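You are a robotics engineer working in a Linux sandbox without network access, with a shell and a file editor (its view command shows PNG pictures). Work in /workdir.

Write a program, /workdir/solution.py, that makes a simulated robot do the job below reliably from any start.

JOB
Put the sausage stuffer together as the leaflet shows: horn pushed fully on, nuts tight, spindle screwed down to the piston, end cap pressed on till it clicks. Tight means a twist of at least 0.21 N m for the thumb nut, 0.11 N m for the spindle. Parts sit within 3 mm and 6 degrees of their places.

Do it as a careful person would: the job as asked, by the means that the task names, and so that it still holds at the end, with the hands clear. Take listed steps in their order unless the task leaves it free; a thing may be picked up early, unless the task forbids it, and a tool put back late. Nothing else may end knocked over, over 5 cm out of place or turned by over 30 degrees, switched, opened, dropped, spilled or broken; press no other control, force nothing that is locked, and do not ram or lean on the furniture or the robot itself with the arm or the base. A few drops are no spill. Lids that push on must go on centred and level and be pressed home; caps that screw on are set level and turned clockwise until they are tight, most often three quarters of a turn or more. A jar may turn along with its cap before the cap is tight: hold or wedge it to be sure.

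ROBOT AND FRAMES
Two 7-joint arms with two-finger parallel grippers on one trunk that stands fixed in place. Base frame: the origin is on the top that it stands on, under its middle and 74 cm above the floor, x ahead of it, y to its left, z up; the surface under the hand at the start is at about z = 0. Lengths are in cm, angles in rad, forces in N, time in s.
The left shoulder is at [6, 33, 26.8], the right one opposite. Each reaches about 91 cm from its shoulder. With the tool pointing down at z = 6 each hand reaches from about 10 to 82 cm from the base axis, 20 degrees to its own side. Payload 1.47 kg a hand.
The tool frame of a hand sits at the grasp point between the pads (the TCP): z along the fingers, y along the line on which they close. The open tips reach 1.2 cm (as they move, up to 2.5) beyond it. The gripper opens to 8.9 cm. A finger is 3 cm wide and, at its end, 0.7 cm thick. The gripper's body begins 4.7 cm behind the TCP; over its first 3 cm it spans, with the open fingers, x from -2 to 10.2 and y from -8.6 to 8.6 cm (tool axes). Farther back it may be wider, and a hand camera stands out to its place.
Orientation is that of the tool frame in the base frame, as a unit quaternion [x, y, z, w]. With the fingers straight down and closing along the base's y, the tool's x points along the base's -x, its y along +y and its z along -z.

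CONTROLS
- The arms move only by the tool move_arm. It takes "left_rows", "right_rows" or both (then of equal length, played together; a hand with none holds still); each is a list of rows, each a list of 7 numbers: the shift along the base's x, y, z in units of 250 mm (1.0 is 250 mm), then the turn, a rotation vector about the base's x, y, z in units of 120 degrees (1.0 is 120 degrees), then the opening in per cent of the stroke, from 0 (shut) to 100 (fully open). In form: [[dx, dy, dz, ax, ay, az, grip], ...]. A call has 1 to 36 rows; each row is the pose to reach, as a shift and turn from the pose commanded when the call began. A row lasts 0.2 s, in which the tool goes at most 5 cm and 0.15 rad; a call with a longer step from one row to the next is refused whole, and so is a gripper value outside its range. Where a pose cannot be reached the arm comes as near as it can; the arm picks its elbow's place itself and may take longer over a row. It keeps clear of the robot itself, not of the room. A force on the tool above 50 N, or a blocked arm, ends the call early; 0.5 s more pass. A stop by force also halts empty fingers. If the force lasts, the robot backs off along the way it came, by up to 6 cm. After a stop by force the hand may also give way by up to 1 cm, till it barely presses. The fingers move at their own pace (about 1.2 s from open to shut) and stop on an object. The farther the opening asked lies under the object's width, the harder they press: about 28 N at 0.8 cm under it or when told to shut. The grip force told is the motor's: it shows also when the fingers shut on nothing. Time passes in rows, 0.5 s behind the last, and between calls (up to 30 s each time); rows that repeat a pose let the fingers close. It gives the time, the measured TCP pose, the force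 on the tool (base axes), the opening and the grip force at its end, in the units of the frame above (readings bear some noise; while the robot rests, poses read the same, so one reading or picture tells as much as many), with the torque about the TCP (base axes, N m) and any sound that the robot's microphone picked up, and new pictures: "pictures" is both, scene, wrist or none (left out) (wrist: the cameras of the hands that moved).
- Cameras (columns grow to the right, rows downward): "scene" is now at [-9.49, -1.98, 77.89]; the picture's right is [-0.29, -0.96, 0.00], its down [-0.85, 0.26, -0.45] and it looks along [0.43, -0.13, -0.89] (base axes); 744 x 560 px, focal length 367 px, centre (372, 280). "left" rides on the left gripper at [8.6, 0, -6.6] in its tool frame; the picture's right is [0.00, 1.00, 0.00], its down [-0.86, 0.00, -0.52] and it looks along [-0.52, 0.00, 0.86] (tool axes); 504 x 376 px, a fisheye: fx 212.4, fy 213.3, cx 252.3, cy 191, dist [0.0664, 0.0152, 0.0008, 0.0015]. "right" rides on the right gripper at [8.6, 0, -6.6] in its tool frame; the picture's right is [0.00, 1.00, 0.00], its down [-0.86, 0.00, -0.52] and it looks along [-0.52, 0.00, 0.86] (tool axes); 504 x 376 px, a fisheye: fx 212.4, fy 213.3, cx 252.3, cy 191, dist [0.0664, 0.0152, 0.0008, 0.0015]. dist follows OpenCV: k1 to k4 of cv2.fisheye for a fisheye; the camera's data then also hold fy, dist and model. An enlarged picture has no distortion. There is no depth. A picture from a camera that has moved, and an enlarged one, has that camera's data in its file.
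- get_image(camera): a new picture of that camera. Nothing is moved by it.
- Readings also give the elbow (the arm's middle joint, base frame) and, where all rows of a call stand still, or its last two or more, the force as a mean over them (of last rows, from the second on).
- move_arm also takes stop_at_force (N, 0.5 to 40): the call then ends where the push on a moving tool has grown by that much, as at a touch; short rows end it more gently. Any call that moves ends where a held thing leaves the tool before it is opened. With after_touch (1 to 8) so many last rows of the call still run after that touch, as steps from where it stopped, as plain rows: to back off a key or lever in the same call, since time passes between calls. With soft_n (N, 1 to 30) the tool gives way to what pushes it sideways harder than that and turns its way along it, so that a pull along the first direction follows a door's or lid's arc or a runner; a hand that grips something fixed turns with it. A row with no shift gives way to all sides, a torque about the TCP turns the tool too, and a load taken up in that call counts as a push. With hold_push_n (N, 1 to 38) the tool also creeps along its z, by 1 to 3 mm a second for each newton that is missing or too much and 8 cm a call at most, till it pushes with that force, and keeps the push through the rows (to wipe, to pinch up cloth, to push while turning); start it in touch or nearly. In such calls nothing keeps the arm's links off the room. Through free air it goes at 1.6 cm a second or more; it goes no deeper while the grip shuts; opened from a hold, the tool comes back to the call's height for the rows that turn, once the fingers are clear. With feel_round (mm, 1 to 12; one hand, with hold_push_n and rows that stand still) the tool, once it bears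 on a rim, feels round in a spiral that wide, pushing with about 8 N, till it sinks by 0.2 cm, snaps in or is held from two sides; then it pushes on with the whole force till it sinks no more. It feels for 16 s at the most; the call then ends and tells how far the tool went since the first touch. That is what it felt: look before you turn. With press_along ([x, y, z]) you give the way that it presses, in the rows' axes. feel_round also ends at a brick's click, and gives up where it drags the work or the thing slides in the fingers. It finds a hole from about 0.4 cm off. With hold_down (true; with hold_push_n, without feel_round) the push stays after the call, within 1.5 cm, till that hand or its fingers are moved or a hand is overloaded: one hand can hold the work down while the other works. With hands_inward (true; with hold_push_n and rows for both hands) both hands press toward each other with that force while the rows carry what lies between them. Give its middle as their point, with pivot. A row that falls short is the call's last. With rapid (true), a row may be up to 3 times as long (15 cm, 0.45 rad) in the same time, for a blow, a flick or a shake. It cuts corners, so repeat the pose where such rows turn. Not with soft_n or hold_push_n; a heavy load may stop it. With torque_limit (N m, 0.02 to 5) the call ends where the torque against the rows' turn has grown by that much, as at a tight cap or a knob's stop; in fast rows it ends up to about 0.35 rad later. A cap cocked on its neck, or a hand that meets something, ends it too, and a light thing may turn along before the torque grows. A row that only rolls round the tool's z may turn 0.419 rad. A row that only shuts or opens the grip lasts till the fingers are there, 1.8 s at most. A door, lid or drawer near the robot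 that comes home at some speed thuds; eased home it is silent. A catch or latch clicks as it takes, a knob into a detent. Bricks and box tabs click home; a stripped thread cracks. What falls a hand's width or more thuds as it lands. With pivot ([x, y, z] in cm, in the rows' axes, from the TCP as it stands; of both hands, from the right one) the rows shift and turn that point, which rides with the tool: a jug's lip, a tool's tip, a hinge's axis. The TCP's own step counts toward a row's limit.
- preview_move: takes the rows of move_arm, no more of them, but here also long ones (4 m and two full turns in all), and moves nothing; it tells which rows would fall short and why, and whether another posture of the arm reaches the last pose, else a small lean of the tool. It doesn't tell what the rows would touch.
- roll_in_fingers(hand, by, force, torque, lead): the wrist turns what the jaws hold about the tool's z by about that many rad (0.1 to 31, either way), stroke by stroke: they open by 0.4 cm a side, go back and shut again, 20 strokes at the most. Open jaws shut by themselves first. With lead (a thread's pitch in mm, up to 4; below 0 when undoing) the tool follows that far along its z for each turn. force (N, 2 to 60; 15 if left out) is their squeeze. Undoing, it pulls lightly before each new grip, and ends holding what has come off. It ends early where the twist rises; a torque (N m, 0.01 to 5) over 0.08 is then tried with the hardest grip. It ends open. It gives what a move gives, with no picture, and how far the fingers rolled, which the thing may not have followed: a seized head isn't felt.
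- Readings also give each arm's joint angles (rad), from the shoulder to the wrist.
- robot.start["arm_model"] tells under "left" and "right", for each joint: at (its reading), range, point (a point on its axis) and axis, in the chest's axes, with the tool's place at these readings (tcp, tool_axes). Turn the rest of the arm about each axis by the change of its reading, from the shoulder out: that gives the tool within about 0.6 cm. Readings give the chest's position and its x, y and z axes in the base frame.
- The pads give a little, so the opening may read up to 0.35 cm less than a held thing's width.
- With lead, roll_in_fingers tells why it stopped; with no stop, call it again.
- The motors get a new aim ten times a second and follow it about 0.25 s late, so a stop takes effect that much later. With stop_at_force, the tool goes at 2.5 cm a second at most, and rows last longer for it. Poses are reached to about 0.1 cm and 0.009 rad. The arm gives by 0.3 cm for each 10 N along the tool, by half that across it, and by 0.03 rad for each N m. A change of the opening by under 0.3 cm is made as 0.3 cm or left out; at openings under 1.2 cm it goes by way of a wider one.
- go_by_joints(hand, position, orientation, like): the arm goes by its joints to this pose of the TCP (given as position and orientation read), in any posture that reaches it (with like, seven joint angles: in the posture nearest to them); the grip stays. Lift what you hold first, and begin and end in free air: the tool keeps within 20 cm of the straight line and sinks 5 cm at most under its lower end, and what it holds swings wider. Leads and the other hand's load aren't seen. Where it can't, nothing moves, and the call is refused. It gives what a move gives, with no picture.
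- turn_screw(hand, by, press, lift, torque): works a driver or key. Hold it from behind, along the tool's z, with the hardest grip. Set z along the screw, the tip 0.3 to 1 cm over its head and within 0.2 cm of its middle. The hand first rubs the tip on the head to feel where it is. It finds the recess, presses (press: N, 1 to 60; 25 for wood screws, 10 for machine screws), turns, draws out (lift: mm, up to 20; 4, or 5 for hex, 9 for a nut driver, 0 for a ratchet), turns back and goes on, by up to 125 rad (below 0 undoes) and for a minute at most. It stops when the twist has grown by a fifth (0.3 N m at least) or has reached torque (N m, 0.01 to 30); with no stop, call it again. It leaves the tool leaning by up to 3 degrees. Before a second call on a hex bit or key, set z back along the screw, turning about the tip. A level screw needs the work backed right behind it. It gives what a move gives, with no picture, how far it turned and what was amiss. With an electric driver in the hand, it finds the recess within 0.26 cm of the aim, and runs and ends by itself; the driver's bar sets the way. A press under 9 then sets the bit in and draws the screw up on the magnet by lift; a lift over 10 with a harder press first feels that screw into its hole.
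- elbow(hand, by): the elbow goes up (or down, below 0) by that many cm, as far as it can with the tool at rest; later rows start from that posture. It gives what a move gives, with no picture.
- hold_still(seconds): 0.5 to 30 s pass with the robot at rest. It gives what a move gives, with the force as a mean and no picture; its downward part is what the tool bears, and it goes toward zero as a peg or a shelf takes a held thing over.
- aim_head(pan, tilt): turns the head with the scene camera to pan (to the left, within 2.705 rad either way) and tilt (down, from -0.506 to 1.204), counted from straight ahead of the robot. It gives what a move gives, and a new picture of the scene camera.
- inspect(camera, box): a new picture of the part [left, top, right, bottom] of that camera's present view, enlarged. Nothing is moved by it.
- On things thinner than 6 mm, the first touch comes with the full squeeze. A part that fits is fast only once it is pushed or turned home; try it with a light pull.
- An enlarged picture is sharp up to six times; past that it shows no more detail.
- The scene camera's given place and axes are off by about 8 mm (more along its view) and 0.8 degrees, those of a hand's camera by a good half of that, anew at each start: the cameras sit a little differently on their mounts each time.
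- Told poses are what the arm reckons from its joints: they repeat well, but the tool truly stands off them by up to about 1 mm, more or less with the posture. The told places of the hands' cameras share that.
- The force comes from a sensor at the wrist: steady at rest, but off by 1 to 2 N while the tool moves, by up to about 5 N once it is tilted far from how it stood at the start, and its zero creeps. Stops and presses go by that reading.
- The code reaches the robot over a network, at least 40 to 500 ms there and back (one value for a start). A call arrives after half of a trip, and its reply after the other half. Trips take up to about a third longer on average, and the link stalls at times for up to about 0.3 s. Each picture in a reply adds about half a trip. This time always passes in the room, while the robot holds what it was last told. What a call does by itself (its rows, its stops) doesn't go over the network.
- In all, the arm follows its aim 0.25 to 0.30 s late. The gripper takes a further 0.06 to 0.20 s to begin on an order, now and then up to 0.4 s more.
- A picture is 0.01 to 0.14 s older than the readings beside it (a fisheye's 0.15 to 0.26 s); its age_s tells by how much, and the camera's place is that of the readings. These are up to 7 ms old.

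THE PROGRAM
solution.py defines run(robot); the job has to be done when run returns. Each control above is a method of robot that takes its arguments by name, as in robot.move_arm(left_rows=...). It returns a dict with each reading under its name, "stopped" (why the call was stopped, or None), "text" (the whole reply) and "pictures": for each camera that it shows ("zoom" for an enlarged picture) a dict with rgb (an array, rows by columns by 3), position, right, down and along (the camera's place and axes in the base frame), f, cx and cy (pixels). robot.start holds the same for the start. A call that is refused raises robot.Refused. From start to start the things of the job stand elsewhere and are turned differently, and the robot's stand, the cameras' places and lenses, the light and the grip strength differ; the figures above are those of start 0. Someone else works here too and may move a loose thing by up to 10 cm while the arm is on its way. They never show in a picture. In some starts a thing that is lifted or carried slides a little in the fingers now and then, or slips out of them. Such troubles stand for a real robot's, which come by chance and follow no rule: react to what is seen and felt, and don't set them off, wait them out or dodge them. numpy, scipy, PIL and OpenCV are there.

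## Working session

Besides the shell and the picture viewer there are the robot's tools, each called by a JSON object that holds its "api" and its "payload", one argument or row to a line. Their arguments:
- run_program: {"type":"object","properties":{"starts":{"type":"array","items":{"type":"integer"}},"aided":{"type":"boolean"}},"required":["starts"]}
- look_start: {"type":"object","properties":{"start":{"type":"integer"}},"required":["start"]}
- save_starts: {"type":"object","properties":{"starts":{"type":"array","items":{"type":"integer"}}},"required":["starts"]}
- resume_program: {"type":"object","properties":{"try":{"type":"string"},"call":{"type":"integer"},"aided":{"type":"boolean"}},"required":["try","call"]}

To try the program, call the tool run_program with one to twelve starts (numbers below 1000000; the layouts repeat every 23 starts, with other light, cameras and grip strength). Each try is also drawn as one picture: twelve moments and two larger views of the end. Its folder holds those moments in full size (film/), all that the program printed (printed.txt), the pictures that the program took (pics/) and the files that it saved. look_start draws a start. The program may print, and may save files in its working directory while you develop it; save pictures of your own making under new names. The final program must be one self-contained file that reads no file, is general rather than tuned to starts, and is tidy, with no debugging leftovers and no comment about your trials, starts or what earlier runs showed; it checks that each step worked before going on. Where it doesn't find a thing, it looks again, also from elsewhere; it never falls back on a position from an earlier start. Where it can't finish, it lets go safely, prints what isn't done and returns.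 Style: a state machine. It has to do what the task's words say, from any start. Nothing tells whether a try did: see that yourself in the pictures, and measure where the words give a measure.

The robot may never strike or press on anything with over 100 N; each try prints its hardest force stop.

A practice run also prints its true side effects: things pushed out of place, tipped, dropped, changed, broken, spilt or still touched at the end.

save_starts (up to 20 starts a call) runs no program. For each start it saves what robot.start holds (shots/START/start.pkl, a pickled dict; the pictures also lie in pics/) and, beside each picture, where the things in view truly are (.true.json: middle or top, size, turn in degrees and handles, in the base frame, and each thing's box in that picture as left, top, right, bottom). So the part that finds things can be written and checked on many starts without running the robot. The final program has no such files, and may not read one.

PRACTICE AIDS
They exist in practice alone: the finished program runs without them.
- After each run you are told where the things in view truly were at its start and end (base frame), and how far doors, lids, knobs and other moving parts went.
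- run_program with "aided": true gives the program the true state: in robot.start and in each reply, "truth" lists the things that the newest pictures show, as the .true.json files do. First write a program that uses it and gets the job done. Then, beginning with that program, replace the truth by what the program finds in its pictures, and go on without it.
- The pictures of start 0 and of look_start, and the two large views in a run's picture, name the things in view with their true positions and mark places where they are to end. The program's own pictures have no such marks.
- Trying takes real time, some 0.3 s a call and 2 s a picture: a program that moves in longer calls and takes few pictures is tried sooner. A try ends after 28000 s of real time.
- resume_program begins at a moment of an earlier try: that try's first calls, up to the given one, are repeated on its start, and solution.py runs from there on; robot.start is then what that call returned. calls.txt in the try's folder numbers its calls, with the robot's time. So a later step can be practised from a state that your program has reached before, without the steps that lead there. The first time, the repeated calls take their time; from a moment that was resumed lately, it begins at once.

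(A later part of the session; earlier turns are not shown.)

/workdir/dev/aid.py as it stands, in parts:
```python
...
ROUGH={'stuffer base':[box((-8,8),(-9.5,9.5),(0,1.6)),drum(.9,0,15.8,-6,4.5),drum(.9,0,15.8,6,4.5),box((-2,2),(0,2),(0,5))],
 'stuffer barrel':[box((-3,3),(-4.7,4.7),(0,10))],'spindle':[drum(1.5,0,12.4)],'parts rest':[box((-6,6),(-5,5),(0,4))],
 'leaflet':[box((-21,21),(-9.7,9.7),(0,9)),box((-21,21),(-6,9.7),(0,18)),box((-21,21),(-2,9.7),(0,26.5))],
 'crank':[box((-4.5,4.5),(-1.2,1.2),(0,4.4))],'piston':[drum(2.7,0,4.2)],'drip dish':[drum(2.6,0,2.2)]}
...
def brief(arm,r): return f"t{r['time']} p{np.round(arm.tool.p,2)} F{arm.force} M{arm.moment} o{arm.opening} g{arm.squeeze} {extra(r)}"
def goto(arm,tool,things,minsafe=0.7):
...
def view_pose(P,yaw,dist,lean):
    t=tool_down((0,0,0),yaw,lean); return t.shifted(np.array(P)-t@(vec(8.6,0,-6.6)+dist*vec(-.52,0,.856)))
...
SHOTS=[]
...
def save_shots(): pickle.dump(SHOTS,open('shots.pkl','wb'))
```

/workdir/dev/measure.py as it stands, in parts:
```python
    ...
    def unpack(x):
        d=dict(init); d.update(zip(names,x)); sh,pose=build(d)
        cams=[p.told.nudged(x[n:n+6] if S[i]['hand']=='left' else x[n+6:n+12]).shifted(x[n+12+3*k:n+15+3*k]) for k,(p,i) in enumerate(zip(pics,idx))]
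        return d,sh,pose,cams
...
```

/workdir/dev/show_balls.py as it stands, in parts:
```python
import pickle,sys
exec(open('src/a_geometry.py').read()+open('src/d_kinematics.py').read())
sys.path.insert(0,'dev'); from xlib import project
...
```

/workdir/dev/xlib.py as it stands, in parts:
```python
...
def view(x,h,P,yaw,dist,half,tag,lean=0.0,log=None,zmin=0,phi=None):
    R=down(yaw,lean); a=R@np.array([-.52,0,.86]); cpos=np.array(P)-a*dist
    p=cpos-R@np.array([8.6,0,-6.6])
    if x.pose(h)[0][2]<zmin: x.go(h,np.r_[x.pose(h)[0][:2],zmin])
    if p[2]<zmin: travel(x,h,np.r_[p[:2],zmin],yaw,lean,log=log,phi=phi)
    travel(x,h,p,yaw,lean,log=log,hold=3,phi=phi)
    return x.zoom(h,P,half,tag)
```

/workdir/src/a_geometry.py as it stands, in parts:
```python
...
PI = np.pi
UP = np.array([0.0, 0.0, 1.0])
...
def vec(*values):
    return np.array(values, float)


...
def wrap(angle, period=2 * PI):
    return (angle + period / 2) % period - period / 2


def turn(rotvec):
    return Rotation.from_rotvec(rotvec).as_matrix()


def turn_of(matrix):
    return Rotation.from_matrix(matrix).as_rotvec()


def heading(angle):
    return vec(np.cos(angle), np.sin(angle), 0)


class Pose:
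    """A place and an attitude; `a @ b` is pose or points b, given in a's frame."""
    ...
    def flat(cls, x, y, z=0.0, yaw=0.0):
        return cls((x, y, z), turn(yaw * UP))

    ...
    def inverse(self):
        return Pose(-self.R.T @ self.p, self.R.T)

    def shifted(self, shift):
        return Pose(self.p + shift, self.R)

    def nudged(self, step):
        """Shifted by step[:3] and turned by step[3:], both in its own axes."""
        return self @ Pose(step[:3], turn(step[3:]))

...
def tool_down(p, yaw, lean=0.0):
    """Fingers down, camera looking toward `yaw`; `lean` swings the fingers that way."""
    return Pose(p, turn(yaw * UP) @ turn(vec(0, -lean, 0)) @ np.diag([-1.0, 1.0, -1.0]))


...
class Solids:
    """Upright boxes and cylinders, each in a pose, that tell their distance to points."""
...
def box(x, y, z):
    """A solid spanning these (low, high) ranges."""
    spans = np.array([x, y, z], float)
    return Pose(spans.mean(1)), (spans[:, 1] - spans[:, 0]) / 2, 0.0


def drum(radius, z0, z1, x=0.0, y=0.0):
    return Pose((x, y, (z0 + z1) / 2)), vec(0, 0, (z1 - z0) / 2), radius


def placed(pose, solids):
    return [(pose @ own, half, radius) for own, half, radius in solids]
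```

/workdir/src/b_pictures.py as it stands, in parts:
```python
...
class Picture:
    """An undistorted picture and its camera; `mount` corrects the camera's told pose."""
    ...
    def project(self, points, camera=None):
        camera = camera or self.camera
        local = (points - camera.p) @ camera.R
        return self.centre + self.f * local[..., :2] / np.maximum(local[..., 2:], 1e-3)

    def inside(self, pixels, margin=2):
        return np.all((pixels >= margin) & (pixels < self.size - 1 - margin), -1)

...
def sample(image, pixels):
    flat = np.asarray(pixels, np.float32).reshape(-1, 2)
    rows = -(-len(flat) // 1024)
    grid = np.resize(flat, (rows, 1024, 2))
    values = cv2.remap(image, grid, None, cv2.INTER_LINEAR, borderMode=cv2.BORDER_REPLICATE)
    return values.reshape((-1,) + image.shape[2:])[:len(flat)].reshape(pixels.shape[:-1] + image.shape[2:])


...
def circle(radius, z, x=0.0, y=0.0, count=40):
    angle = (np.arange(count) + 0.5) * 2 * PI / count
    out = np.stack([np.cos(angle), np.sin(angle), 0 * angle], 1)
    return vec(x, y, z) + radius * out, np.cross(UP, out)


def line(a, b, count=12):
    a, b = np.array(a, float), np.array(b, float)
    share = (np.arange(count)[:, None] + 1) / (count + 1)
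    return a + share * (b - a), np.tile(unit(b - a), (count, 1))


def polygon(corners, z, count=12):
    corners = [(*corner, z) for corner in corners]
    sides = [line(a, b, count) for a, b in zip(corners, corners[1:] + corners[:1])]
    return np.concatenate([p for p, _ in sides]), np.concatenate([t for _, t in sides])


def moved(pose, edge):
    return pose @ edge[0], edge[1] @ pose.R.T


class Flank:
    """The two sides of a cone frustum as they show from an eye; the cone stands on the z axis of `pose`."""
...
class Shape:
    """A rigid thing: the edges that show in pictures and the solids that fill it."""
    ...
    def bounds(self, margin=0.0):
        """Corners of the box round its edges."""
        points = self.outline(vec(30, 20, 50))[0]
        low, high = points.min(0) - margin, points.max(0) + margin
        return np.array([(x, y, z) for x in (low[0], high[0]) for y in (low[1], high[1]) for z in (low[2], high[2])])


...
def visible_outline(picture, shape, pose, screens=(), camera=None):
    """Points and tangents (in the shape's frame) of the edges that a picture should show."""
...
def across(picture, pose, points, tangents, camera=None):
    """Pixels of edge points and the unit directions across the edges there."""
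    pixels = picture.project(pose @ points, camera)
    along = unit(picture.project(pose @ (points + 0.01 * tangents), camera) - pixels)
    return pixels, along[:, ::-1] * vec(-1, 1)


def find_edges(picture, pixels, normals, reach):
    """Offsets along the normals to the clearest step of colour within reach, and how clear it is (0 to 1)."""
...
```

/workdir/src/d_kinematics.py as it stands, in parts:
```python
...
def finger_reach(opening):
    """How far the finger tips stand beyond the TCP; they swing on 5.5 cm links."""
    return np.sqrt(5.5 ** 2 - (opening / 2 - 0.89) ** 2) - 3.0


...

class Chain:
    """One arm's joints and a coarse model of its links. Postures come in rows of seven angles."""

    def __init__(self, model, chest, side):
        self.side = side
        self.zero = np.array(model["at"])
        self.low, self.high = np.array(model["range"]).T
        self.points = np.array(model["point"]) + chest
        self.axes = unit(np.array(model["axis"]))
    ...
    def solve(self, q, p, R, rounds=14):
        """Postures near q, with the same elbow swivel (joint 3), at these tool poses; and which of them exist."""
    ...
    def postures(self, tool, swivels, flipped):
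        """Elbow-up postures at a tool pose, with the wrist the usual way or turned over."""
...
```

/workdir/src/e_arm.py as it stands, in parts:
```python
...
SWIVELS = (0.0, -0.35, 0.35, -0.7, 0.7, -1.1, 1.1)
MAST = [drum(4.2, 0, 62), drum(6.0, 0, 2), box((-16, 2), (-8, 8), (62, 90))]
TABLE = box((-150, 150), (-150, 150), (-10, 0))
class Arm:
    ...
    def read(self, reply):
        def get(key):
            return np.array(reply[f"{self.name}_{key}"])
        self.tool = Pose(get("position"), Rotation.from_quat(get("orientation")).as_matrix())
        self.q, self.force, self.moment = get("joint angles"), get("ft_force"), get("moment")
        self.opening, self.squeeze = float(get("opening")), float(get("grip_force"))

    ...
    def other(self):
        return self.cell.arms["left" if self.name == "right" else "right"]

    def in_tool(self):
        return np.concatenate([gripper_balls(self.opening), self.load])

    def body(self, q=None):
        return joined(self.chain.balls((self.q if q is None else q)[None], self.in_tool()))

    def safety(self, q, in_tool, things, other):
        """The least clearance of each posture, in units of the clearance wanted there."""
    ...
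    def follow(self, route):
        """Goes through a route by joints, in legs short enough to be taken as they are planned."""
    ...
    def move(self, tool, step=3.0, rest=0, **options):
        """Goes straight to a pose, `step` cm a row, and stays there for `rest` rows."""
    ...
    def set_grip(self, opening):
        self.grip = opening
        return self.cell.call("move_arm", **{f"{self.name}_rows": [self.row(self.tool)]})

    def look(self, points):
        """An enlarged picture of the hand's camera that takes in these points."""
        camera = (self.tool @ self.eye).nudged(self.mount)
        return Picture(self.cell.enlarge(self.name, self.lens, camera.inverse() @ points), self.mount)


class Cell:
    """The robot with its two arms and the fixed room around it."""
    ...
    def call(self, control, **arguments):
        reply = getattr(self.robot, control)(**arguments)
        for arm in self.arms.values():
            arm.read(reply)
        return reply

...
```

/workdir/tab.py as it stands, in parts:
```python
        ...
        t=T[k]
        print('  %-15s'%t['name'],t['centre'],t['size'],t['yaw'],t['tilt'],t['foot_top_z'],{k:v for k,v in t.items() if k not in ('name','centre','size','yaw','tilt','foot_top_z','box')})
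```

View /workdir/pics/s.png

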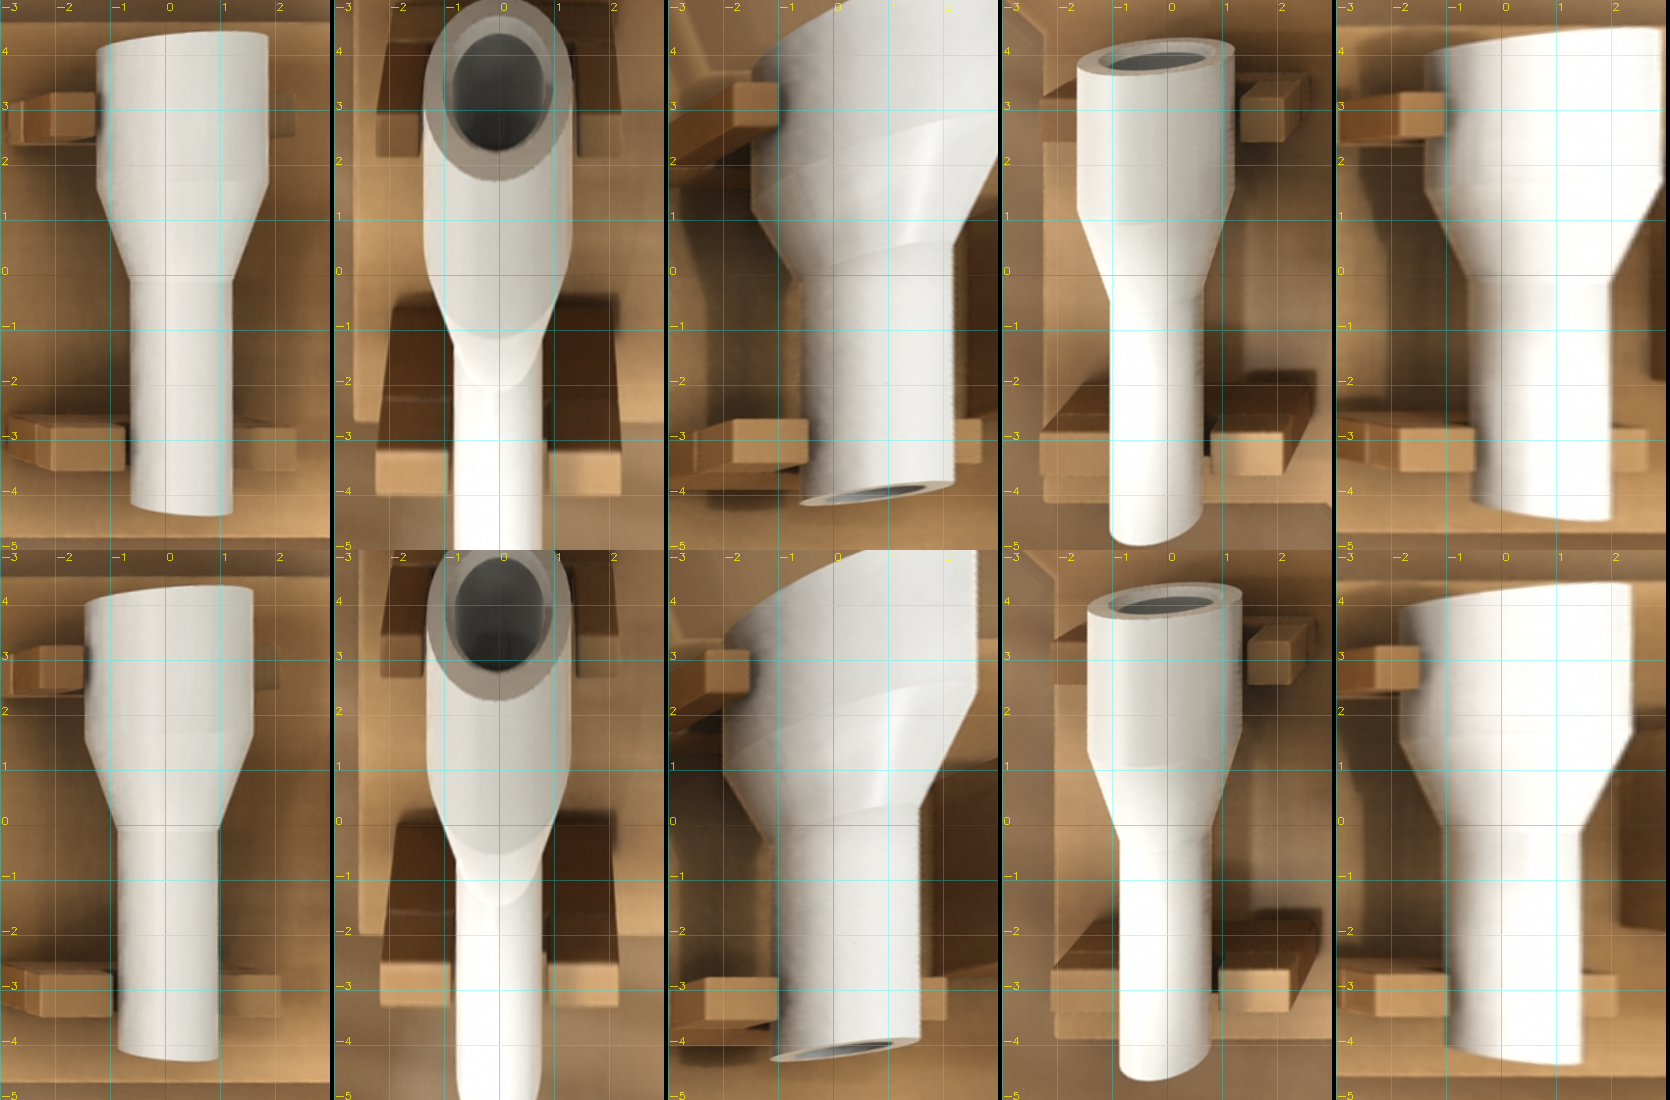

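```bash
cd /workdir; cat >> src/b_pictures.py <<'E'


def adjust(shape, pictures, unpack, spread, reaches, screens):
    """Robust least squares of an outline on the pictures' edges. `unpack` turns the unknowns, which are
    expected within `spread` of zero, into the shape's pose and the cameras. Gives them and the support."""
    spread = np.array(spread, float)
    free = np.flatnonzero(spread)
    x, support = np.zeros(len(spread)), 0.0
    for reach in reaches:
        pose, cameras = unpack(x)
        marks, clarity = [], []
        for picture, camera in zip(pictures, cameras):
            points, tangents = visible_outline(picture, shape, pose, screens, camera)
            if len(points) < 6:
                return x, 0.0
            pixels, normals = across(picture, pose, points, tangents, camera)
            offsets, clear = find_edges(picture, pixels, normals, reach)
            marks.append((points, pixels + offsets[:, None] * normals, normals))
            clarity.append(clear)
        clarity = np.concatenate(clarity)

        def misses(values):
            at, eyes = unpack(values)
            return np.concatenate([np.sum((picture.project(at @ points, eye) - edges) * normals, 1)
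                                   for picture, eye, (points, edges, normals) in zip(pictures, eyes, marks)])

        miss = misses(x)
        J = np.stack([(misses(x + 1e-4 * np.eye(len(x))[i]) - miss) / 1e-4 for i in free], 1)
        step = np.zeros(len(free))
        for width in (0.8, 0.6, 0.45, 0.35, 0.3, 0.3):
            weight = clarity / (1 + ((miss + J @ step) / (width * reach)) ** 2) ** 2
            step = -np.linalg.solve(J.T @ (weight[:, None] * J) + np.diag(spread[free] ** -2),
                                    J.T @ (weight * miss) + x[free] / spread[free] ** 2)
        x[free] += step
        support = np.mean(clarity * (np.abs(miss + J @ step) < 1.2))
    return x, support


def fit(shape, pose, pictures, spread, screens=(), reaches=(7, 5, 3, 2.5)):
    """The pose near the given one that lays a shape on the pictures' edges, and the share of it that they bear out."""
    cameras = [picture.camera for picture in pictures]
    x, support = adjust(shape, pictures, lambda x: (pose.nudged(x), cameras), spread, reaches, screens)
    return pose.nudged(x), support


def edge_field(picture, blur):
    """For each pixel, the doubled direction of its colour step, with a length from 0 (none) to 1 (clear)."""
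    image = cv2.GaussianBlur(picture.rgb, (0, 0), blur)
    dx, dy = (cv2.Sobel(image, cv2.CV_32F, *order, scale=blur / 8) for order in ((1, 0), (0, 1)))
    field = np.dstack([(dx * dx - dy * dy).sum(2), 2 * (dx * dy).sum(2)])
    return field / (np.linalg.norm(field, axis=2, keepdims=True) + picture.faint ** 2)


def search(picture, shape, poses, radius, screens=()):
    """The best match of a shape within `radius` (level) of any of these poses, and its score."""
    scale = picture.scale(poses[0].p)
    step = max(2.5 / scale, radius / 28)
    field = edge_field(picture, max(1.0, 0.45 * step * scale))
    ticks = np.arange(-int(radius / step), int(radius / step) + 1) * step
    shifts = np.array([(x, y, 0) for x in ticks for y in ticks if np.hypot(x, y) <= radius + 1e-6])
    best = poses[0], 0.0
    for pose in poses:
        points, tangents = visible_outline(picture, shape, pose, screens)
        if len(points) < 6:
            continue
        normals = across(picture, pose, points, tangents)[1]
        wanted = np.stack([normals[:, 0] ** 2 - normals[:, 1] ** 2, 2 * normals[:, 0] * normals[:, 1]], 1)
        pixels = picture.project((pose @ points) + shifts[:, None])
        scores = np.mean(np.sum(sample(field, pixels) * wanted, 2) * picture.inside(pixels), 1)
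        if scores.max() > best[1]:
            best = pose.shifted(shifts[scores.argmax()]), scores.max()
    return best
E
cat > src/c_parts.py <<'E'


# --------------------------------------------------------------------- parts
# Each part's frame lies on its axis at its underside; the horn's lies in its middle, with y toward its socket.

def rectangle(half_x, half_y):
    return [(-half_x, -half_y), (half_x, -half_y), (half_x, half_y), (-half_x, half_y)]


def hexagon(radius):
    return [tuple(radius * heading(k * PI / 3)[:2]) for k in range(6)]


def lying(z):
    """A frame at this height whose z runs along -y."""
    return Pose((0, 0, z), turn(vec(PI / 2, 0, 0)))


PLATE_TOP, SHOULDER, STUD_TOP = 1.8, 13.0, 15.8
POST_X, AXIS_Y, DISH_Y = 5.8, 4.5, -6.3
SPOUT_Z, SPOUT_END = 4.2, 6.42
POSTS = [Pose((x, AXIS_Y, 0)) for x in (-POST_X, POST_X)]

BASE = Shape(
    [polygon(rectangle(7.97, 9.465), PLATE_TOP, 20), circle(3.205, PLATE_TOP, 0, AXIS_Y),
     circle(2.51, PLATE_TOP, 0, DISH_Y)]
    + [edge for post in POSTS for edge in (moved(post, circle(0.8, SHOULDER, count=24)),
                                           moved(post, circle(0.29, STUD_TOP, count=12)),
                                           Flank(0.4, SHOULDER + 0.3, 0.4, 15.2, post, 6))],
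    [box((-8, 8), (-9.5, 9.5), (0, PLATE_TOP)), box((1, 1.7), (0.5, 1.1), (0, 6)), box((-1.7, -1), (0.5, 1.1), (0, 6))]
    + [solid for post in POSTS for solid in placed(post, [drum(0.8, 0, SHOULDER), drum(0.4, 0, 15.4),
                                                          drum(0.29, 0, STUD_TOP)])])
DISH = Shape([circle(2.6, 2.2), circle(2.3, 2.2), Flank(2.3, 0.1, 2.3, 0.7, count=3)],
             [drum(2.3, 0, 2.2), drum(2.6, 2.0, 2.2)])
BARREL = Shape([circle(3.0, 10), circle(2.82, 10), circle(2.7, 9.85), Flank(3.0, 1, 3.0, 9),
                Flank(0.8, 3.3, 0.8, 6.1, lying(SPOUT_Z), 12), moved(lying(SPOUT_Z), circle(0.54, SPOUT_END, count=20))],
               [drum(3.0, 0, 9.8)] + placed(lying(SPOUT_Z), [drum(0.8, 0, SPOUT_END)]))
HORN = Shape([Flank(1.3, -4.1, 1.3, -1.6, lying(0)), Flank(1.3, -1.6, 0.775, 0.1, lying(0), 6),
              Flank(0.775, 0.1, 0.775, 4.1, lying(0), 12), moved(lying(0), circle(1.3, -4.1, count=24)),
              moved(lying(0), circle(0.775, 4.1, count=20))],
             placed(lying(0), [drum(1.29, -4.1, -1.6), drum(1.0, -1.6, -0.7), drum(0.765, -4.1, 4.1)]))
PISTON = Shape([circle(2.64, 1.2), circle(0.8, 4.2, count=24), Flank(0.9, 1.6, 0.9, 4.0)],
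               [drum(2.64, 0, 1.2), drum(0.9, 0, 4.1)])
CROSSBAR = Shape([line((-7.5, y, 1.2), (7.5, y, 1.2), 24) for y in (-1.59, 1.59)]
                 + [line((x, -1.59, 1.2), (x, 1.59, 1.2), 10) for x in (-7.5, 7.5)]
                 + [circle(0.62, 1.1, count=16)] + [circle(0.43, 1.1, x, count=16) for x in (-POST_X, POST_X)],
                 [box((-7.5, 7.5), (-1.6, 1.6), (0, 1.1))])
NUT = Shape([circle(1.48, 1.4, count=61), circle(0.427, 1.4, count=24)], [drum(1.48, 0, 1.4)])
SPINDLE = Shape([circle(1.38, 8.8, count=61), Flank(0.4, 10.7, 0.4, 11.4, count=5), circle(0.3, 11.6, count=16),
                 Flank(0.6, 8.9, 0.6, 9.5, count=4), Flank(0.58, 2.6, 0.58, 7.4)],
                [drum(1.38, 7.6, 8.8), drum(0.58, 0, 9.6), drum(0.48, 0, 10.6), drum(0.39, 0, 11.5)])
RING = Shape([circle(1.3, 0.8), circle(0.643, 0.8, count=24)], [drum(1.3, 0, 0.8)])
KNOB = Pose((6.4, 0, 0))
CRANK = Shape([circle(1.3, 1.0), polygon(hexagon(0.61), 1.0, 4), Flank(0.93, 0.8, 1.14, 3.8, KNOB),
               moved(KNOB, circle(0.8, 4.4, count=16)), moved(KNOB, circle(1.15, 4.0, count=24))]
              + [line((1.3, y, 0.65), (5.3, y, 0.65)) for y in (-0.69, 0.69)],
              [drum(1.3, 0, 1.0), box((0, 7.5), (-0.69, 0.69), (0, 0.65))]
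              + placed(KNOB, [drum(0.93, 0, 4.1), drum(1.08, 3, 4.0)]))
CAP = Shape([Flank(1.1, 0.1, 1.1, 1.3, count=5), circle(1.1, 1.4), circle(1.1, 0.0)], [drum(1.1, 0, 1.5)])

HORN_ON_REST, SPINDLE_ON_REST = Pose((-3.0, 0, 2.67)), Pose((3.5, 0, 0.8))
REST = Shape([polygon(rectangle(6, 5), 0.8, 12), moved(Pose((3.5, 0, 0)), polygon(rectangle(1.8, 1.8), 3.2, 6))],
             [box((-6, 6), (-5, 5), (0, 0.8)), box((1.7, 5.3), (-1.8, 1.8), (0, 3.2))]
             + [box(x, y, (0, 2.5)) for x, y in (((-5.15, -4.4), (2.45, 3.25)), ((-1.6, -0.85), (2.45, 3.25)),
                                                 ((-5.15, -3.85), (-3.45, -2.65)), ((-2.15, -0.85), (-3.45, -2.65)))])
E
cat > dev/t1.py <<'E'
import pickle,sys,time
for f in ('a_geometry','b_pictures','c_parts'): exec(open(f'/workdir/src/{f}.py').read())
S=pickle.load(open('/workdir/runs/008_start4/shots.pkl','rb')); MOUNT=pickle.load(open('/workdir/dev/mount4.pkl','rb'))
r=np.radians
T={'barrel':(BARREL,27.866,-13.271,0,-.143),'piston':(PISTON,17.891,-11.663,0,0),'dish':(DISH,39.363,-23.713,0,0),'bar':(CROSSBAR,36.235,-41.797,0,-1.543),'nut':(NUT,41.582,-9.197,0,0),
'ring':(RING,44.401,37.549,0,0),'crank':(CRANK,52.868,29.032,0,-3.08),'horn':(HORN,34.365,27.409,2.67,-1.373),'spindle':(SPINDLE,35.537,21.041,.8,0),'cap':(CAP,15.7,29.2,0,0),'base':(BASE,29.26,4.18,0,-1.619),'rest':(REST,34.93,24.47,0,-1.373)}
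for i,s in enumerate(S):
    if s['tag'] not in T: continue
    sh,x,y,z,a=T[s['tag']]; P=Pose.flat(x,y,z+.09,a); p=Picture(s,MOUNT[s['hand']]); t=time.time()
    g=P.shifted(vec(.7,-.5,0)); c,sc=search(p,sh,[g.nudged([0,0,0,0,0,d]) for d in ((-.1,-.05,0,.05,.1) if a else (0,))],2.0)
    t1=time.time(); q,sup=fit(sh,c,[p],[.5,.5,0,0,0,.1 if a else 0]); q2,sup2=fit(sh,q,[p],[.5,.5,.5,0,0,.1 if a else 0])
    print(i,s['tag'],f'{sc:.2f} {sup:.2f} {sup2:.2f}',(q.p-P.p).round(2),(q2.p-P.p).round(2),round(np.degrees(wrap(q.yaw-a)),1),f'{t1-t:.2f} {time.time()-t1:.2f}')
E
python dev/t1.py
```

```text
0 base 0.88 0.93 0.93 [0.02 0.01 0.  ] [ 0.02  0.02 -0.01] -0.1 0.13 0.06
1 base 0.89 0.96 0.96 [0.04 0.01 0.  ] [0.05 0.01 0.01] -0.0 0.13 0.06
2 base 0.82 0.77 0.77 [ 0.01 -0.04  0.  ] [ 0.02 -0.03  0.04] -0.0 0.10 0.06
3 base 0.77 0.76 0.77 [ 0.06 -0.03  0.  ] [ 0.05 -0.01  0.07] 0.0 0.08 0.06
4 base 0.75 0.78 0.78 [ 0.07 -0.01  0.  ] [ 0.05 -0.    0.05] -0.0 0.09 0.05
5 base 0.78 0.88 0.89 [ 0.03 -0.03  0.  ] [ 0.02 -0.01 -0.02] -0.0 0.09 0.05
6 base 0.86 0.86 0.87 [0.04 0.01 0.  ] [0.04 0.01 0.02] -0.1 0.12 0.05
13 barrel 0.88 0.90 0.89 [ 0.   -0.01  0.  ] [ 0.   -0.02  0.  ] 0.0 0.16 0.02
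14 barrel 0.94 0.83 0.84 [ 0.04 -0.05  0.  ] [ 0.04 -0.04 -0.  ] -0.1 0.24 0.02
15 barrel 0.95 0.85 0.87 [ 0.06 -0.01  0.  ] [-0.03  0.01 -0.05] -0.4 0.16 0.02
16 barrel 0.84 0.82 0.81 [ 0. -0.  0.] [-0.   -0.01 -0.01] 0.0 0.14 0.02
17 barrel 0.86 0.82 0.83 [-0.01  0.01  0.  ] [-0.02 -0.05  0.02] -0.0 0.16 0.02
18 piston 0.90 0.76 0.82 [ 0.01 -0.    0.  ] [-0.02  0.03 -0.08] 0.0 0.04 0.01
19 piston 0.12 0.08 0.12 [-0.4   0.15  0.  ] [-0.3   0.16  0.11] 0.0 0.04 0.01
20 piston 0.81 0.73 0.79 [-0.01  0.01  0.  ] [-0.02 -0.02 -0.05] 0.0 0.04 0.01
21 piston 0.78 0.71 0.70 [ 0.07 -0.03  0.  ] [ 0.02 -0.   -0.03] 0.0 0.04 0.01
22 dish 0.97 0.92 0.92 [ 0.02 -0.    0.  ] [ 0.01 -0.02  0.03] 0.0 0.03 0.01
23 dish 0.98 0.97 0.97 [-0.    0.01  0.  ] [-0.03  0.05  0.04] 0.0 0.04 0.01
24 dish 0.89 0.91 0.91 [-0.   -0.01  0.  ] [ 0.   -0.    0.01] 0.0 0.04 0.01
25 dish 0.98 0.97 0.98 [-0.02 -0.05  0.  ] [-0.02 -0.03 -0.01] 0.0 0.04 0.01
26 bar 0.84 0.76 0.78 [ 0.   -0.02  0.  ] [ 0.   -0.02  0.02] 0.0 0.09 0.01
27 bar 0.90 0.88 0.90 [0.01 0.01 0.  ] [-0.01  0.01 -0.04] 0.1 0.09 0.01
28 bar 0.81 0.72 0.79 [-0.03  0.03  0.  ] [-0.08  0.14  0.07] 0.1 0.10 0.01
29 nut 0.88 0.61 0.64 [ 0.01 -0.01  0.  ] [-0.02 -0.08  0.12] 0.0 0.04 0.01
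30 nut 0.89 0.81 0.82 [-0.03 -0.05  0.  ] [-0.05 -0.11  0.04] 0.0 0.04 0.01
31 nut 0.90 0.65 0.62 [ 0.02 -0.02  0.  ] [ 0.05 -0.04  0.06] 0.0 0.04 0.01
32 base 0.81 0.76 0.77 [-0.01 -0.01  0.  ] [-0.    0.01  0.03] -0.0 0.08 0.05
33 base 0.79 0.92 0.92 [-0.03 -0.02  0.  ] [-0.02 -0.02  0.01] -0.0 0.11 0.05
34 base 0.85 0.86 0.86 [-0. -0.  0.] [-0. -0.  0.] -0.1 0.09 0.06
35 base 0.83 0.82 0.82 [-0.01  0.02  0.  ] [-0.01  0.01  0.03] -0.0 0.08 0.06
36 base 0.76 0.75 0.76 [-0.02  0.01  0.  ] [-0.04  0.01  0.02] -0.1 0.08 0.05
37 base 0.75 0.79 0.78 [-0.05 -0.06  0.  ] [-0.03  0.    0.03] -0.1 0.09 0.05
38 base 0.85 0.85 0.83 [-0.    0.02  0.  ] [0.   0.03 0.04] -0.0 0.11 0.06
39 rest 0.53 0.42 0.49 [-0.01  0.01  0.  ] [0.01 0.05 0.2 ] 0.0 0.06 0.02
40 rest 0.48 0.51 0.57 [-0.1  -0.04  0.  ] [-0.15 -0.02 -0.12] 0.0 0.05 0.02
41 rest 0.55 0.58 0.58 [-0.08 -0.    0.  ] [-0.09  0.04 -0.11] -0.1 0.05 0.02
42 rest 0.62 0.62 0.63 [-0.08 -0.05  0.  ] [-0.08 -0.11 -0.07] -0.0 0.06 0.02
43 rest 0.48 0.58 0.62 [-0.07  0.01  0.  ] [-0.13  0.01 -0.07] -0.1 0.05 0.01
44 spindle 0.64 0.65 0.65 [0.01 0.03 0.  ] [0.02 0.06 0.05] 0.0 0.04 0.02
45 spindle 0.71 0.64 0.65 [ 0.   -0.02  0.  ] [ 0.13 -0.02  0.19] 0.0 0.05 0.02
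46 spindle 0.74 0.63 0.73 [-0.01 -0.04  0.  ] [-0.02 -0.14  0.1 ] 0.0 0.04 0.02
47 spindle 0.70 0.72 0.81 [-0.   -0.01  0.  ] [-0.04  0.21  0.11] 0.0 0.04 0.02
48 spindle 0.67 0.64 0.73 [0.03 0.   0.  ] [ 0.2  -0.02  0.08] 0.0 0.04 0.02
49 horn 0.90 0.94 0.92 [-0.    0.01  0.  ] [-0.01  0.03  0.05] 0.1 0.10 0.02
50 horn 0.96 0.97 0.98 [0.01 0.01 0.  ] [0.06 0.02 0.05] -0.0 0.11 0.02
51 horn 0.78 0.81 0.80 [ 0.01 -0.06  0.  ] [-0.01 -0.03  0.03] 0.2 0.11 0.02
52 horn 0.90 0.94 0.94 [0.01 0.   0.  ] [ 0.01  0.   -0.  ] -0.1 0.11 0.02
53 crank 0.84 0.81 0.81 [0. 0. 0.] [-0.01  0.03  0.05] -0.1 0.18 0.02
54 crank 0.87 0.81 0.81 [ 0.05 -0.07  0.  ] [ 0.01 -0.02  0.05] -0.1 0.18 0.02
55 crank 0.84 0.82 0.82 [0.   0.01 0.  ] [ 0.    0.01 -0.  ] 0.0 0.17 0.02
56 crank 0.89 0.85 0.86 [-0.01  0.    0.  ] [-0.01 -0.01  0.02] 0.1 0.17 0.02
57 ring 0.94 0.93 0.93 [-0.02 -0.02  0.  ] [-0.03  0.01  0.05] 0.0 0.04 0.01
58 ring 0.92 0.92 0.92 [ 0.03 -0.1   0.  ] [0.01 0.01 0.07] 0.0 0.03 0.01
59 ring 0.99 0.99 0.99 [-0.02  0.    0.  ] [ 0.   -0.    0.03] 0.0 0.04 0.01
60 cap 0.88 0.77 0.84 [ 0.05 -0.07  0.  ] [ 0.   -0.02 -0.05] 0.0 0.03 0.01
```

```bash
cd /workdir; head -20 runs/008_start4/calls.txt | cut -c1-220; tail -2 runs/008_start4/calls.txt | cut -c1-200; grep -n "roll_in" -r runs/*/calls.txt | head -3; python - <<'E'
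import pickle
s=pickle.load(open('shots/4/start.pkl','rb')); print(s.keys()); print(s['arm_model']['right']['range'])
E
sed -n '/start 4/,/start 5/p' tab.txt
```

```text
1 2.7 s go_by_joints
2 5.3 s go_by_joints
3 8.7 s go_by_joints
4 11.9 s go_by_joints
5 13.0 s move_arm
6 14.1 s hold_still
7 16.2 s hold_still
8 17.1 s move_arm
9 18.2 s hold_still
10 20.2 s hold_still
11 21.1 s move_arm
12 22.2 s hold_still
13 24.3 s hold_still
14 25.2 s move_arm
15 26.3 s hold_still
16 28.4 s hold_still
17 29.3 s move_arm
18 30.4 s hold_still
19 32.5 s hold_still
20 33.5 s move_arm
245 323.3 s hold_still
246 323.4 s inspect
dict_keys(['stopped', 'text', 'time', 'left_position', 'left_orientation', 'left_ft_force', 'left_moment', 'left_opening', 'left_grip_force', 'left_joint angles', 'left_elbow', 'right_position', 'right_orientation', 'right_ft_force', 'right_moment', 'right_opening', 'right_grip_force', 'right_joint angles', 'right_elbow', 'chest position', 'chest axes', 'head pan, tilt', 'pictures', 'arm_model'])
[[-3.05433, 3.05433], [-2.02458, 2.05949], [-3.05433, 3.05433], [-0.05236, 3.15905], [-3.05433, 3.05433], [-1.65806, 3.10669], [-3.05433, 3.05433]]
--- start 4
  crank           [49.8, 28.9, 2.2] [8.9, 2.3, 4.4] -176.0 0 [0.0, 4.4] {}
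  crossbar        [36.3, -41.8, 0.6] [15.0, 3.2, 1.2] -88.0 0 [0.0, 1.2] {}
  drip dish       [39.4, -23.7, 1.1] [5.2, 5.2, 2.2] 152.0 0 [0.0, 2.2] {}
  end cap         [15.7, 29.2, 0.9] [2.2, 2.2, 1.7] 4.0 0 [0.0, 1.7] {}
  leaflet         [57.7, -7.5, 13.3] [42.0, 19.3, 26.5] -94.0 0 [0.0, 26.5] {}
  parts rest      [34.9, 24.5, 1.6] [12.0, 10.0, 3.2] -79.0 0 [0.0, 3.2] {}
  piston          [17.9, -11.7, 2.1] [5.3, 5.3, 4.2] -125.0 0 [0.0, 4.2] {}
  spacer ring     [44.4, 37.6, 0.4] [2.6, 2.6, 0.8] 20.0 0 [0.0, 0.8] {}
  spindle         [35.6, 21.1, 6.6] [2.8, 2.8, 11.6] -79.0 0 [0.8, 12.4] {}
  stuffer barrel  [27.7, -15.0, 5.0] [6.0, 9.4, 10.0] -8.0 0 [0.0, 10.0] {}
  stuffer base    [29.3, 4.2, 7.9] [16.0, 19.0, 15.8] -93.0 0 [0.0, 15.8] {}
  stuffing horn   [34.4, 27.5, 2.7] [2.5, 2.5, 8.2] -79.0 90 [1.4, 3.9] {}
  thumb nut       [20.6, -27.3, 0.7] [3.0, 3.0, 1.4] 122.0 0 [0.0, 1.4] {}
  thumb nut       [41.6, -9.2, 0.7] [3.0, 3.0, 1.4] 101.0 0 [0.0, 1.4] {}
--- start 5
```

```bash
cd /workdir; python - <<'E'
s=open('src/d_kinematics.py').read()
s=s.replace('''class Chain:''','''def finger_solids(opening):
    """The fingers in the tool frame, as they screen the hand camera's view."""
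    tip, half = finger_reach(opening), opening / 2
    return [box((-1.6, 1.6), sorted((side * half, side * (half + thick))), (tip - 9, tip - back))
            for side in (-1, 1) for thick, back in ((0.9, -0.1), (1.5, 0.8), (4.5, 3.8))]


class Chain:''')
open('src/d_kinematics.py','w').write(s)
E
cat > dev/h.py <<'E'


# ---- mechanics harness
import pickle,time,sys
class Counted:
    def __init__(s,robot,start,n): s.r=robot; s.start=start; s.n=n; s.Refused=robot.Refused
    def __getattr__(s,name):
        def f(**k):
            s.n+=1
            return getattr(s.r,name)(**k)
        return f
LEAF=Shape([],ROUGH['leaflet'])
SH={'stuffer base':BASE,'stuffer barrel':BARREL,'spindle':SPINDLE,'parts rest':REST,'leaflet':LEAF,'crank':CRANK,'piston':PISTON,'drip dish':DISH,'crossbar':CROSSBAR,'end cap':CAP,'spacer ring':RING,'stuffing horn':HORN,'thumb nut':NUT}
NM={'stuffer base':'base','stuffer barrel':'barrel','parts rest':'rest','drip dish':'dish','end cap':'cap','spacer ring':'ring','stuffing horn':'horn','thumb nut':'nut'}
def truth_pose(t):
    P=Pose.flat(*t['centre'][:2],t['foot_top_z'][0],np.radians(t['yaw']))
    return P@Pose({'stuffer barrel':(0,1.7,0),'crank':(-3.1,0,0),'stuffing horn':(0,0,1.27)}.get(t['name'],(0,0,0)))
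class H:
    def __init__(s,robot,resume=None):
        if resume:
            d=pickle.load(open(resume,'rb')); s.robot=Counted(robot,d['start'],d['n']); s.cell=Cell(s.robot); s.P={k:(SH[n],Pose(*p)) for k,(n,p) in d['P'].items()}; s.v=d['v']
            for a in s.cell.arms.values(): a.read(robot.start); a.mount,a.grip,a.load=d[a.name]
        else:
            s.robot=Counted(robot,robot.start,0); s.cell=Cell(s.robot); s.P={}; s.v={}
            for t in robot.start['truth']:
                if t['name'] not in SH: continue
                k=NM.get(t['name'],t['name']); k+='2' if k in s.P else ''
                s.P[k]=(SH[t['name']],truth_pose(t))
        s.cell.room=Solids(MAST+[box((-100,100),(-100,-58),(0,200)),box((71,100),(-100,100),(0,200))])
        s.L,s.R=s.cell.arms['left'],s.cell.arms['right']; s.t0=time.time()
    def ck(s,tag):
        r=s.cell.call('hold_still',seconds=.5); inv={id(v):k for k,v in SH.items()}
        pickle.dump(dict(start=s.robot.start,n=s.robot.n,P={k:(inv[id(sh)],(p.p,p.R)) for k,(sh,p) in s.P.items()},v=s.v,**{a.name:(a.mount,a.grip,a.load) for a in (s.L,s.R)}),open(f'ck_{tag}.pkl','wb'))
        print('== CK',tag,s.robot.n,'t',r['time'],'real',round(time.time()-s.t0))
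    def solids(s,skip=()): return [x for k,(sh,p) in s.P.items() if k not in skip for x in placed(p,sh.solids)]
    def things(s,skip=()): return Solids(s.solids(skip)+[TABLE])
    def snap(s,arm,pts,tag):
        p=arm.look(pts); s.save(p,tag); return p
    def save(s,p,tag,shape=None,pose=None,screens=()):
        im=p.rgb[:,:,::-1].astype(np.uint8).copy()
        if shape is not None:
            for u in p.project(pose@visible_outline(p,shape,pose,screens)[0]): cv2.circle(im,tuple(int(v) for v in np.round(u*16)),14,(0,255,0),-1,cv2.LINE_AA,4)
        cv2.putText(im,tag,(3,14),0,.5,(0,255,255),1); cv2.imwrite(f'v{s.robot.n:03d}_{tag}.png',im)
    def see(s,arm,k,spread=(.5,.5,0,0,0,.1),radius=0,pose=None,bounds=None):
        sh,P=s.P[k]; P=pose or P; scr=s.solids([k])+placed(arm.tool,finger_solids(arm.opening))
        p=arm.look(P@(sh.bounds(.4+radius) if bounds is None else bounds)); g=P
        SHOTS.append(dict(rgb=p.rgb.astype(np.uint8),tag=k,hand=arm.name,mount=arm.mount,tool=(arm.tool.p,arm.tool.R),opening=arm.opening,told=(p.told.p,p.told.R),f=p.f,centre=p.centre))
        if radius: g,sc=search(p,sh,[P],radius,scr)
        Q,sup=fit(sh,g,[p],spread,scr); s.save(p,k,sh,Q,scr); d=P.inverse()@Q
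        print(f' see {k} sup {sup:.2f} d',d.p.round(3),np.degrees(turn_of(d.R)).round(2)); return Q
    def calibrate(s,arm,yaws):
        sh,B=s.P['base']; pics=[]
        for y in yaws:
            if goto(arm,view_pose(B@vec(0,2,6),y,30,0),s.things()):
                s.cell.call('hold_still',seconds=.5); pics.append(arm.look(B@sh.bounds(1.0)))
        n=len(pics)
        def unpack(x): return B.nudged(x[:6]),[p.told.nudged(x[6:12]).shifted(x[12+3*i:15+3*i]) for i,p in enumerate(pics)]
        x,sup=adjust(sh,pics,unpack,[1,1,0,0,0,.05,.5,.5,.7,.01,.01,.01]+[.02]*3*n,(20,14,8,5,3,2.5,2.5),[])
        arm.mount=x[6:12]; s.P['base']=(sh,unpack(x)[0]); print('cal',arm.name,n,round(sup,2),x[:12].round(4))
    def best(s,arm,tools,skip,lift=8,flip=(0,1)):
        th=Solids(s.solids(skip)); out=[]; it=arm.in_tool(); oth=arm.other.body()
        for i,t in enumerate(tools):
            for f in flip:
                q=arm.chain.postures(t,SWIVELS,f)
                if not len(q): continue
                qh,ok=arm.chain.solve(q,t.p+lift*UP,t.R)
                sa=np.minimum(arm.safety(q,it,th,oth),arm.safety(qh,it,th,oth))*ok
                for j in range(len(q)): out.append((min(sa[j],1.5)*10-abs(q[j,2])-.2*np.abs(qh[j]-arm.q).sum()-3*f,sa[j],i,qh[j]))
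        out.sort(key=lambda o:-o[0]); print(' best',arm.name,out[0][2],'safety',round(out[0][1],2),out[0][3].round(2)); return out[0]
    def go(s,arm,q,skip=()):
        route,score=arm.route(q,s.things(skip)); print(' route',len(route),round(score,2)); arm.follow(route)
    def exact(s,arm,goal,step=3.):
        for _ in range(3):
            arm.move(goal,step,rest=1); e=arm.tool.p-goal.p
            if np.abs(e).max()<.045: break
        return e
    def pick(s,arm,k,grasps,opening,lift=10,spread=(.5,.5,0,0,0,.1),shut=0):
        sh,P=s.P[k]; arm.set_grip(opening)
        _,_,i,q=s.best(arm,[P@g for g in grasps],[k],lift); s.go(arm,q); s.cell.call('hold_still',seconds=.5)
        P=s.see(arm,k,spread,radius=.6); t=P@grasps[i]
        arm.move(t.shifted(3*UP)); r=arm.move(t,1.0,rest=1,stop_at_force=8); print(' down',(arm.tool.p-t.p).round(2),brief(arm,r))
        r=arm.set_grip(shut); print(' shut',brief(arm,r)); held=arm.tool.inverse()@P
        arm.move(t.shifted(lift*UP),2.); r=s.cell.call('hold_still',seconds=.5); print(' lifted',brief(arm,r))
        s.v['held']=(held.p,held.R); b=sh.bounds(); arm.load=np.c_[held@(b.mean(0)+(b-b.mean(0))*.5),np.full(8,np.ptp(b,axis=0).min()*.3)]
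        s.P[k]=(sh,arm.tool@held); return i
    def held(s): return Pose(*s.v['held'])
    def inhand(s,arm,k,spread=(.3,.3,.3,.05,.05,.05),bounds=None):
        s.P[k]=(s.P[k][0],arm.tool@s.held()); Q=s.see(arm,k,spread,bounds=bounds); h=arm.tool.inverse()@Q; s.v['held']=(h.p,h.R); s.P[k]=(s.P[k][0],Q); return h
    def carry(s,arm,k,targets,lift):
        _,_,i,q=s.best(arm,[t@s.held().inverse() for t in targets],[k,'base','barrel','crossbar'][:1],lift) if False else s.best(arm,[t.shifted(3*UP)@s.held().inverse() for t in targets],[k],lift-3)
        s.go(arm,q,[k]); s.cell.call('hold_still',seconds=.5); s.P[k]=(s.P[k][0],arm.tool@s.held()); return i
    def push(s,arm,k,shift,force,step=.3,**o):
        r=arm.move(arm.tool.shifted(shift),step,stop_at_force=force,**o); s.report(arm,k,r); return r
    def report(s,arm,k,r):
        Q=arm.tool@s.held(); s.P[k]=(s.P[k][0],Q); d=s.P['base'][1].inverse()@Q; print(' ',k,'in base',d.p.round(2),np.degrees(turn_of(d.R)).round(1),brief(arm,r))
    def release(s,arm,opening,up=8):
        arm.set_grip(opening); arm.load=np.zeros((0,4)); r=arm.move(arm.tool.shifted(up*UP),2.); s.cell.call('hold_still',seconds=.5)
YAWS=np.arange(12)*PI/6
def round_grasps(tip,width,yaws=YAWS): return [tool_down((0,0,tip+finger_reach(width)),y) for y in yaws]
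def spun(P,yaws=YAWS): return [P@Pose.flat(0,0,0,y) for y in yaws]
E
cat > dev/mk.sh <<'E'
#!/bin/bash
cd /workdir; cat src/a_geometry.py src/b_pictures.py src/c_parts.py src/d_kinematics.py src/e_arm.py dev/aid.py dev/h.py dev/$1.py > solution.py; python -c "import ast;ast.parse(open('solution.py').read())"
E
chmod +x dev/mk.sh
cat > dev/e5.py <<'E'
def run(robot):
    h=H(robot); L,R=h.L,h.R
    try:
        goto(R,tool_down((36,-34,38),PI),h.things())
        h.calibrate(L,(-2.2,3.1,1.8,.2)); goto(L,tool_down((30,42,38),PI),h.things())
        h.calibrate(R,(2.2,3.1,-1.8,-.2)); h.ck('cal')
        h.pick(R,'dish',round_grasps(1.1,5.2),7.0,spread=(.5,.5,0,0,0,0),shut=4.6)
        B=h.P['base'][1]; T=spun(B@Pose((0,DISH_Y,1.0))); i=h.carry(R,'dish',T,8)
        hd=h.inhand(R,'dish',(.3,.3,.3,.05,.05,0)); B=h.see(R,'base',(.3,.3,.1,0,0,.02)); h.P['base']=(BASE,B)
        T=spun(B@Pose((0,DISH_Y,1.0)))[i]; print(h.exact(R,T.shifted(1.3*UP)@hd.inverse()))
        h.push(R,'dish',-2*UP,5); h.report(R,'dish',h.cell.call('hold_still',seconds=.5))
        h.release(R,7.0); h.P['dish']=(DISH,h.see(R,'dish',(.3,.3,.3,.05,.05,0))); print('dish',(B.inverse()@h.P['dish'][1]).p); h.ck('dish')
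        G=round_grasps(8.0,6.0,[PI/4,3*PI/4,-PI/4,-3*PI/4]); h.pick(R,'barrel',G,8.0,lift=8)
        T=[B@Pose((0,AXIS_Y,1.0))]; _,_,_,q=h.best(R,[T[0].shifted(10*UP)@h.held().inverse()],['barrel'],6); h.go(R,q,['barrel'])
        R.move(T[0].shifted(5*UP)@h.held().inverse()); h.cell.call('hold_still',seconds=.5)
        hd=h.inhand(R,'barrel'); B=h.see(R,'base',(.3,.3,.1,0,0,.02)); h.P['base']=(BASE,B); T=B@Pose((0,AXIS_Y,1.0))
        print(h.exact(R,T.shifted(4*UP)@hd.inverse())); h.push(R,'barrel',-5*UP,6); h.report(R,'barrel',h.cell.call('hold_still',seconds=.5))
        h.release(R,8.0,10); h.P['barrel']=(BARREL,h.see(R,'barrel',(.3,.3,.3,.02,.02,.1))); print('barrel',(B.inverse()@h.P['barrel'][1]).p); h.ck('barrel')
    finally: save_shots()
E
dev/mk.sh e5
```

```text
(no output)
```

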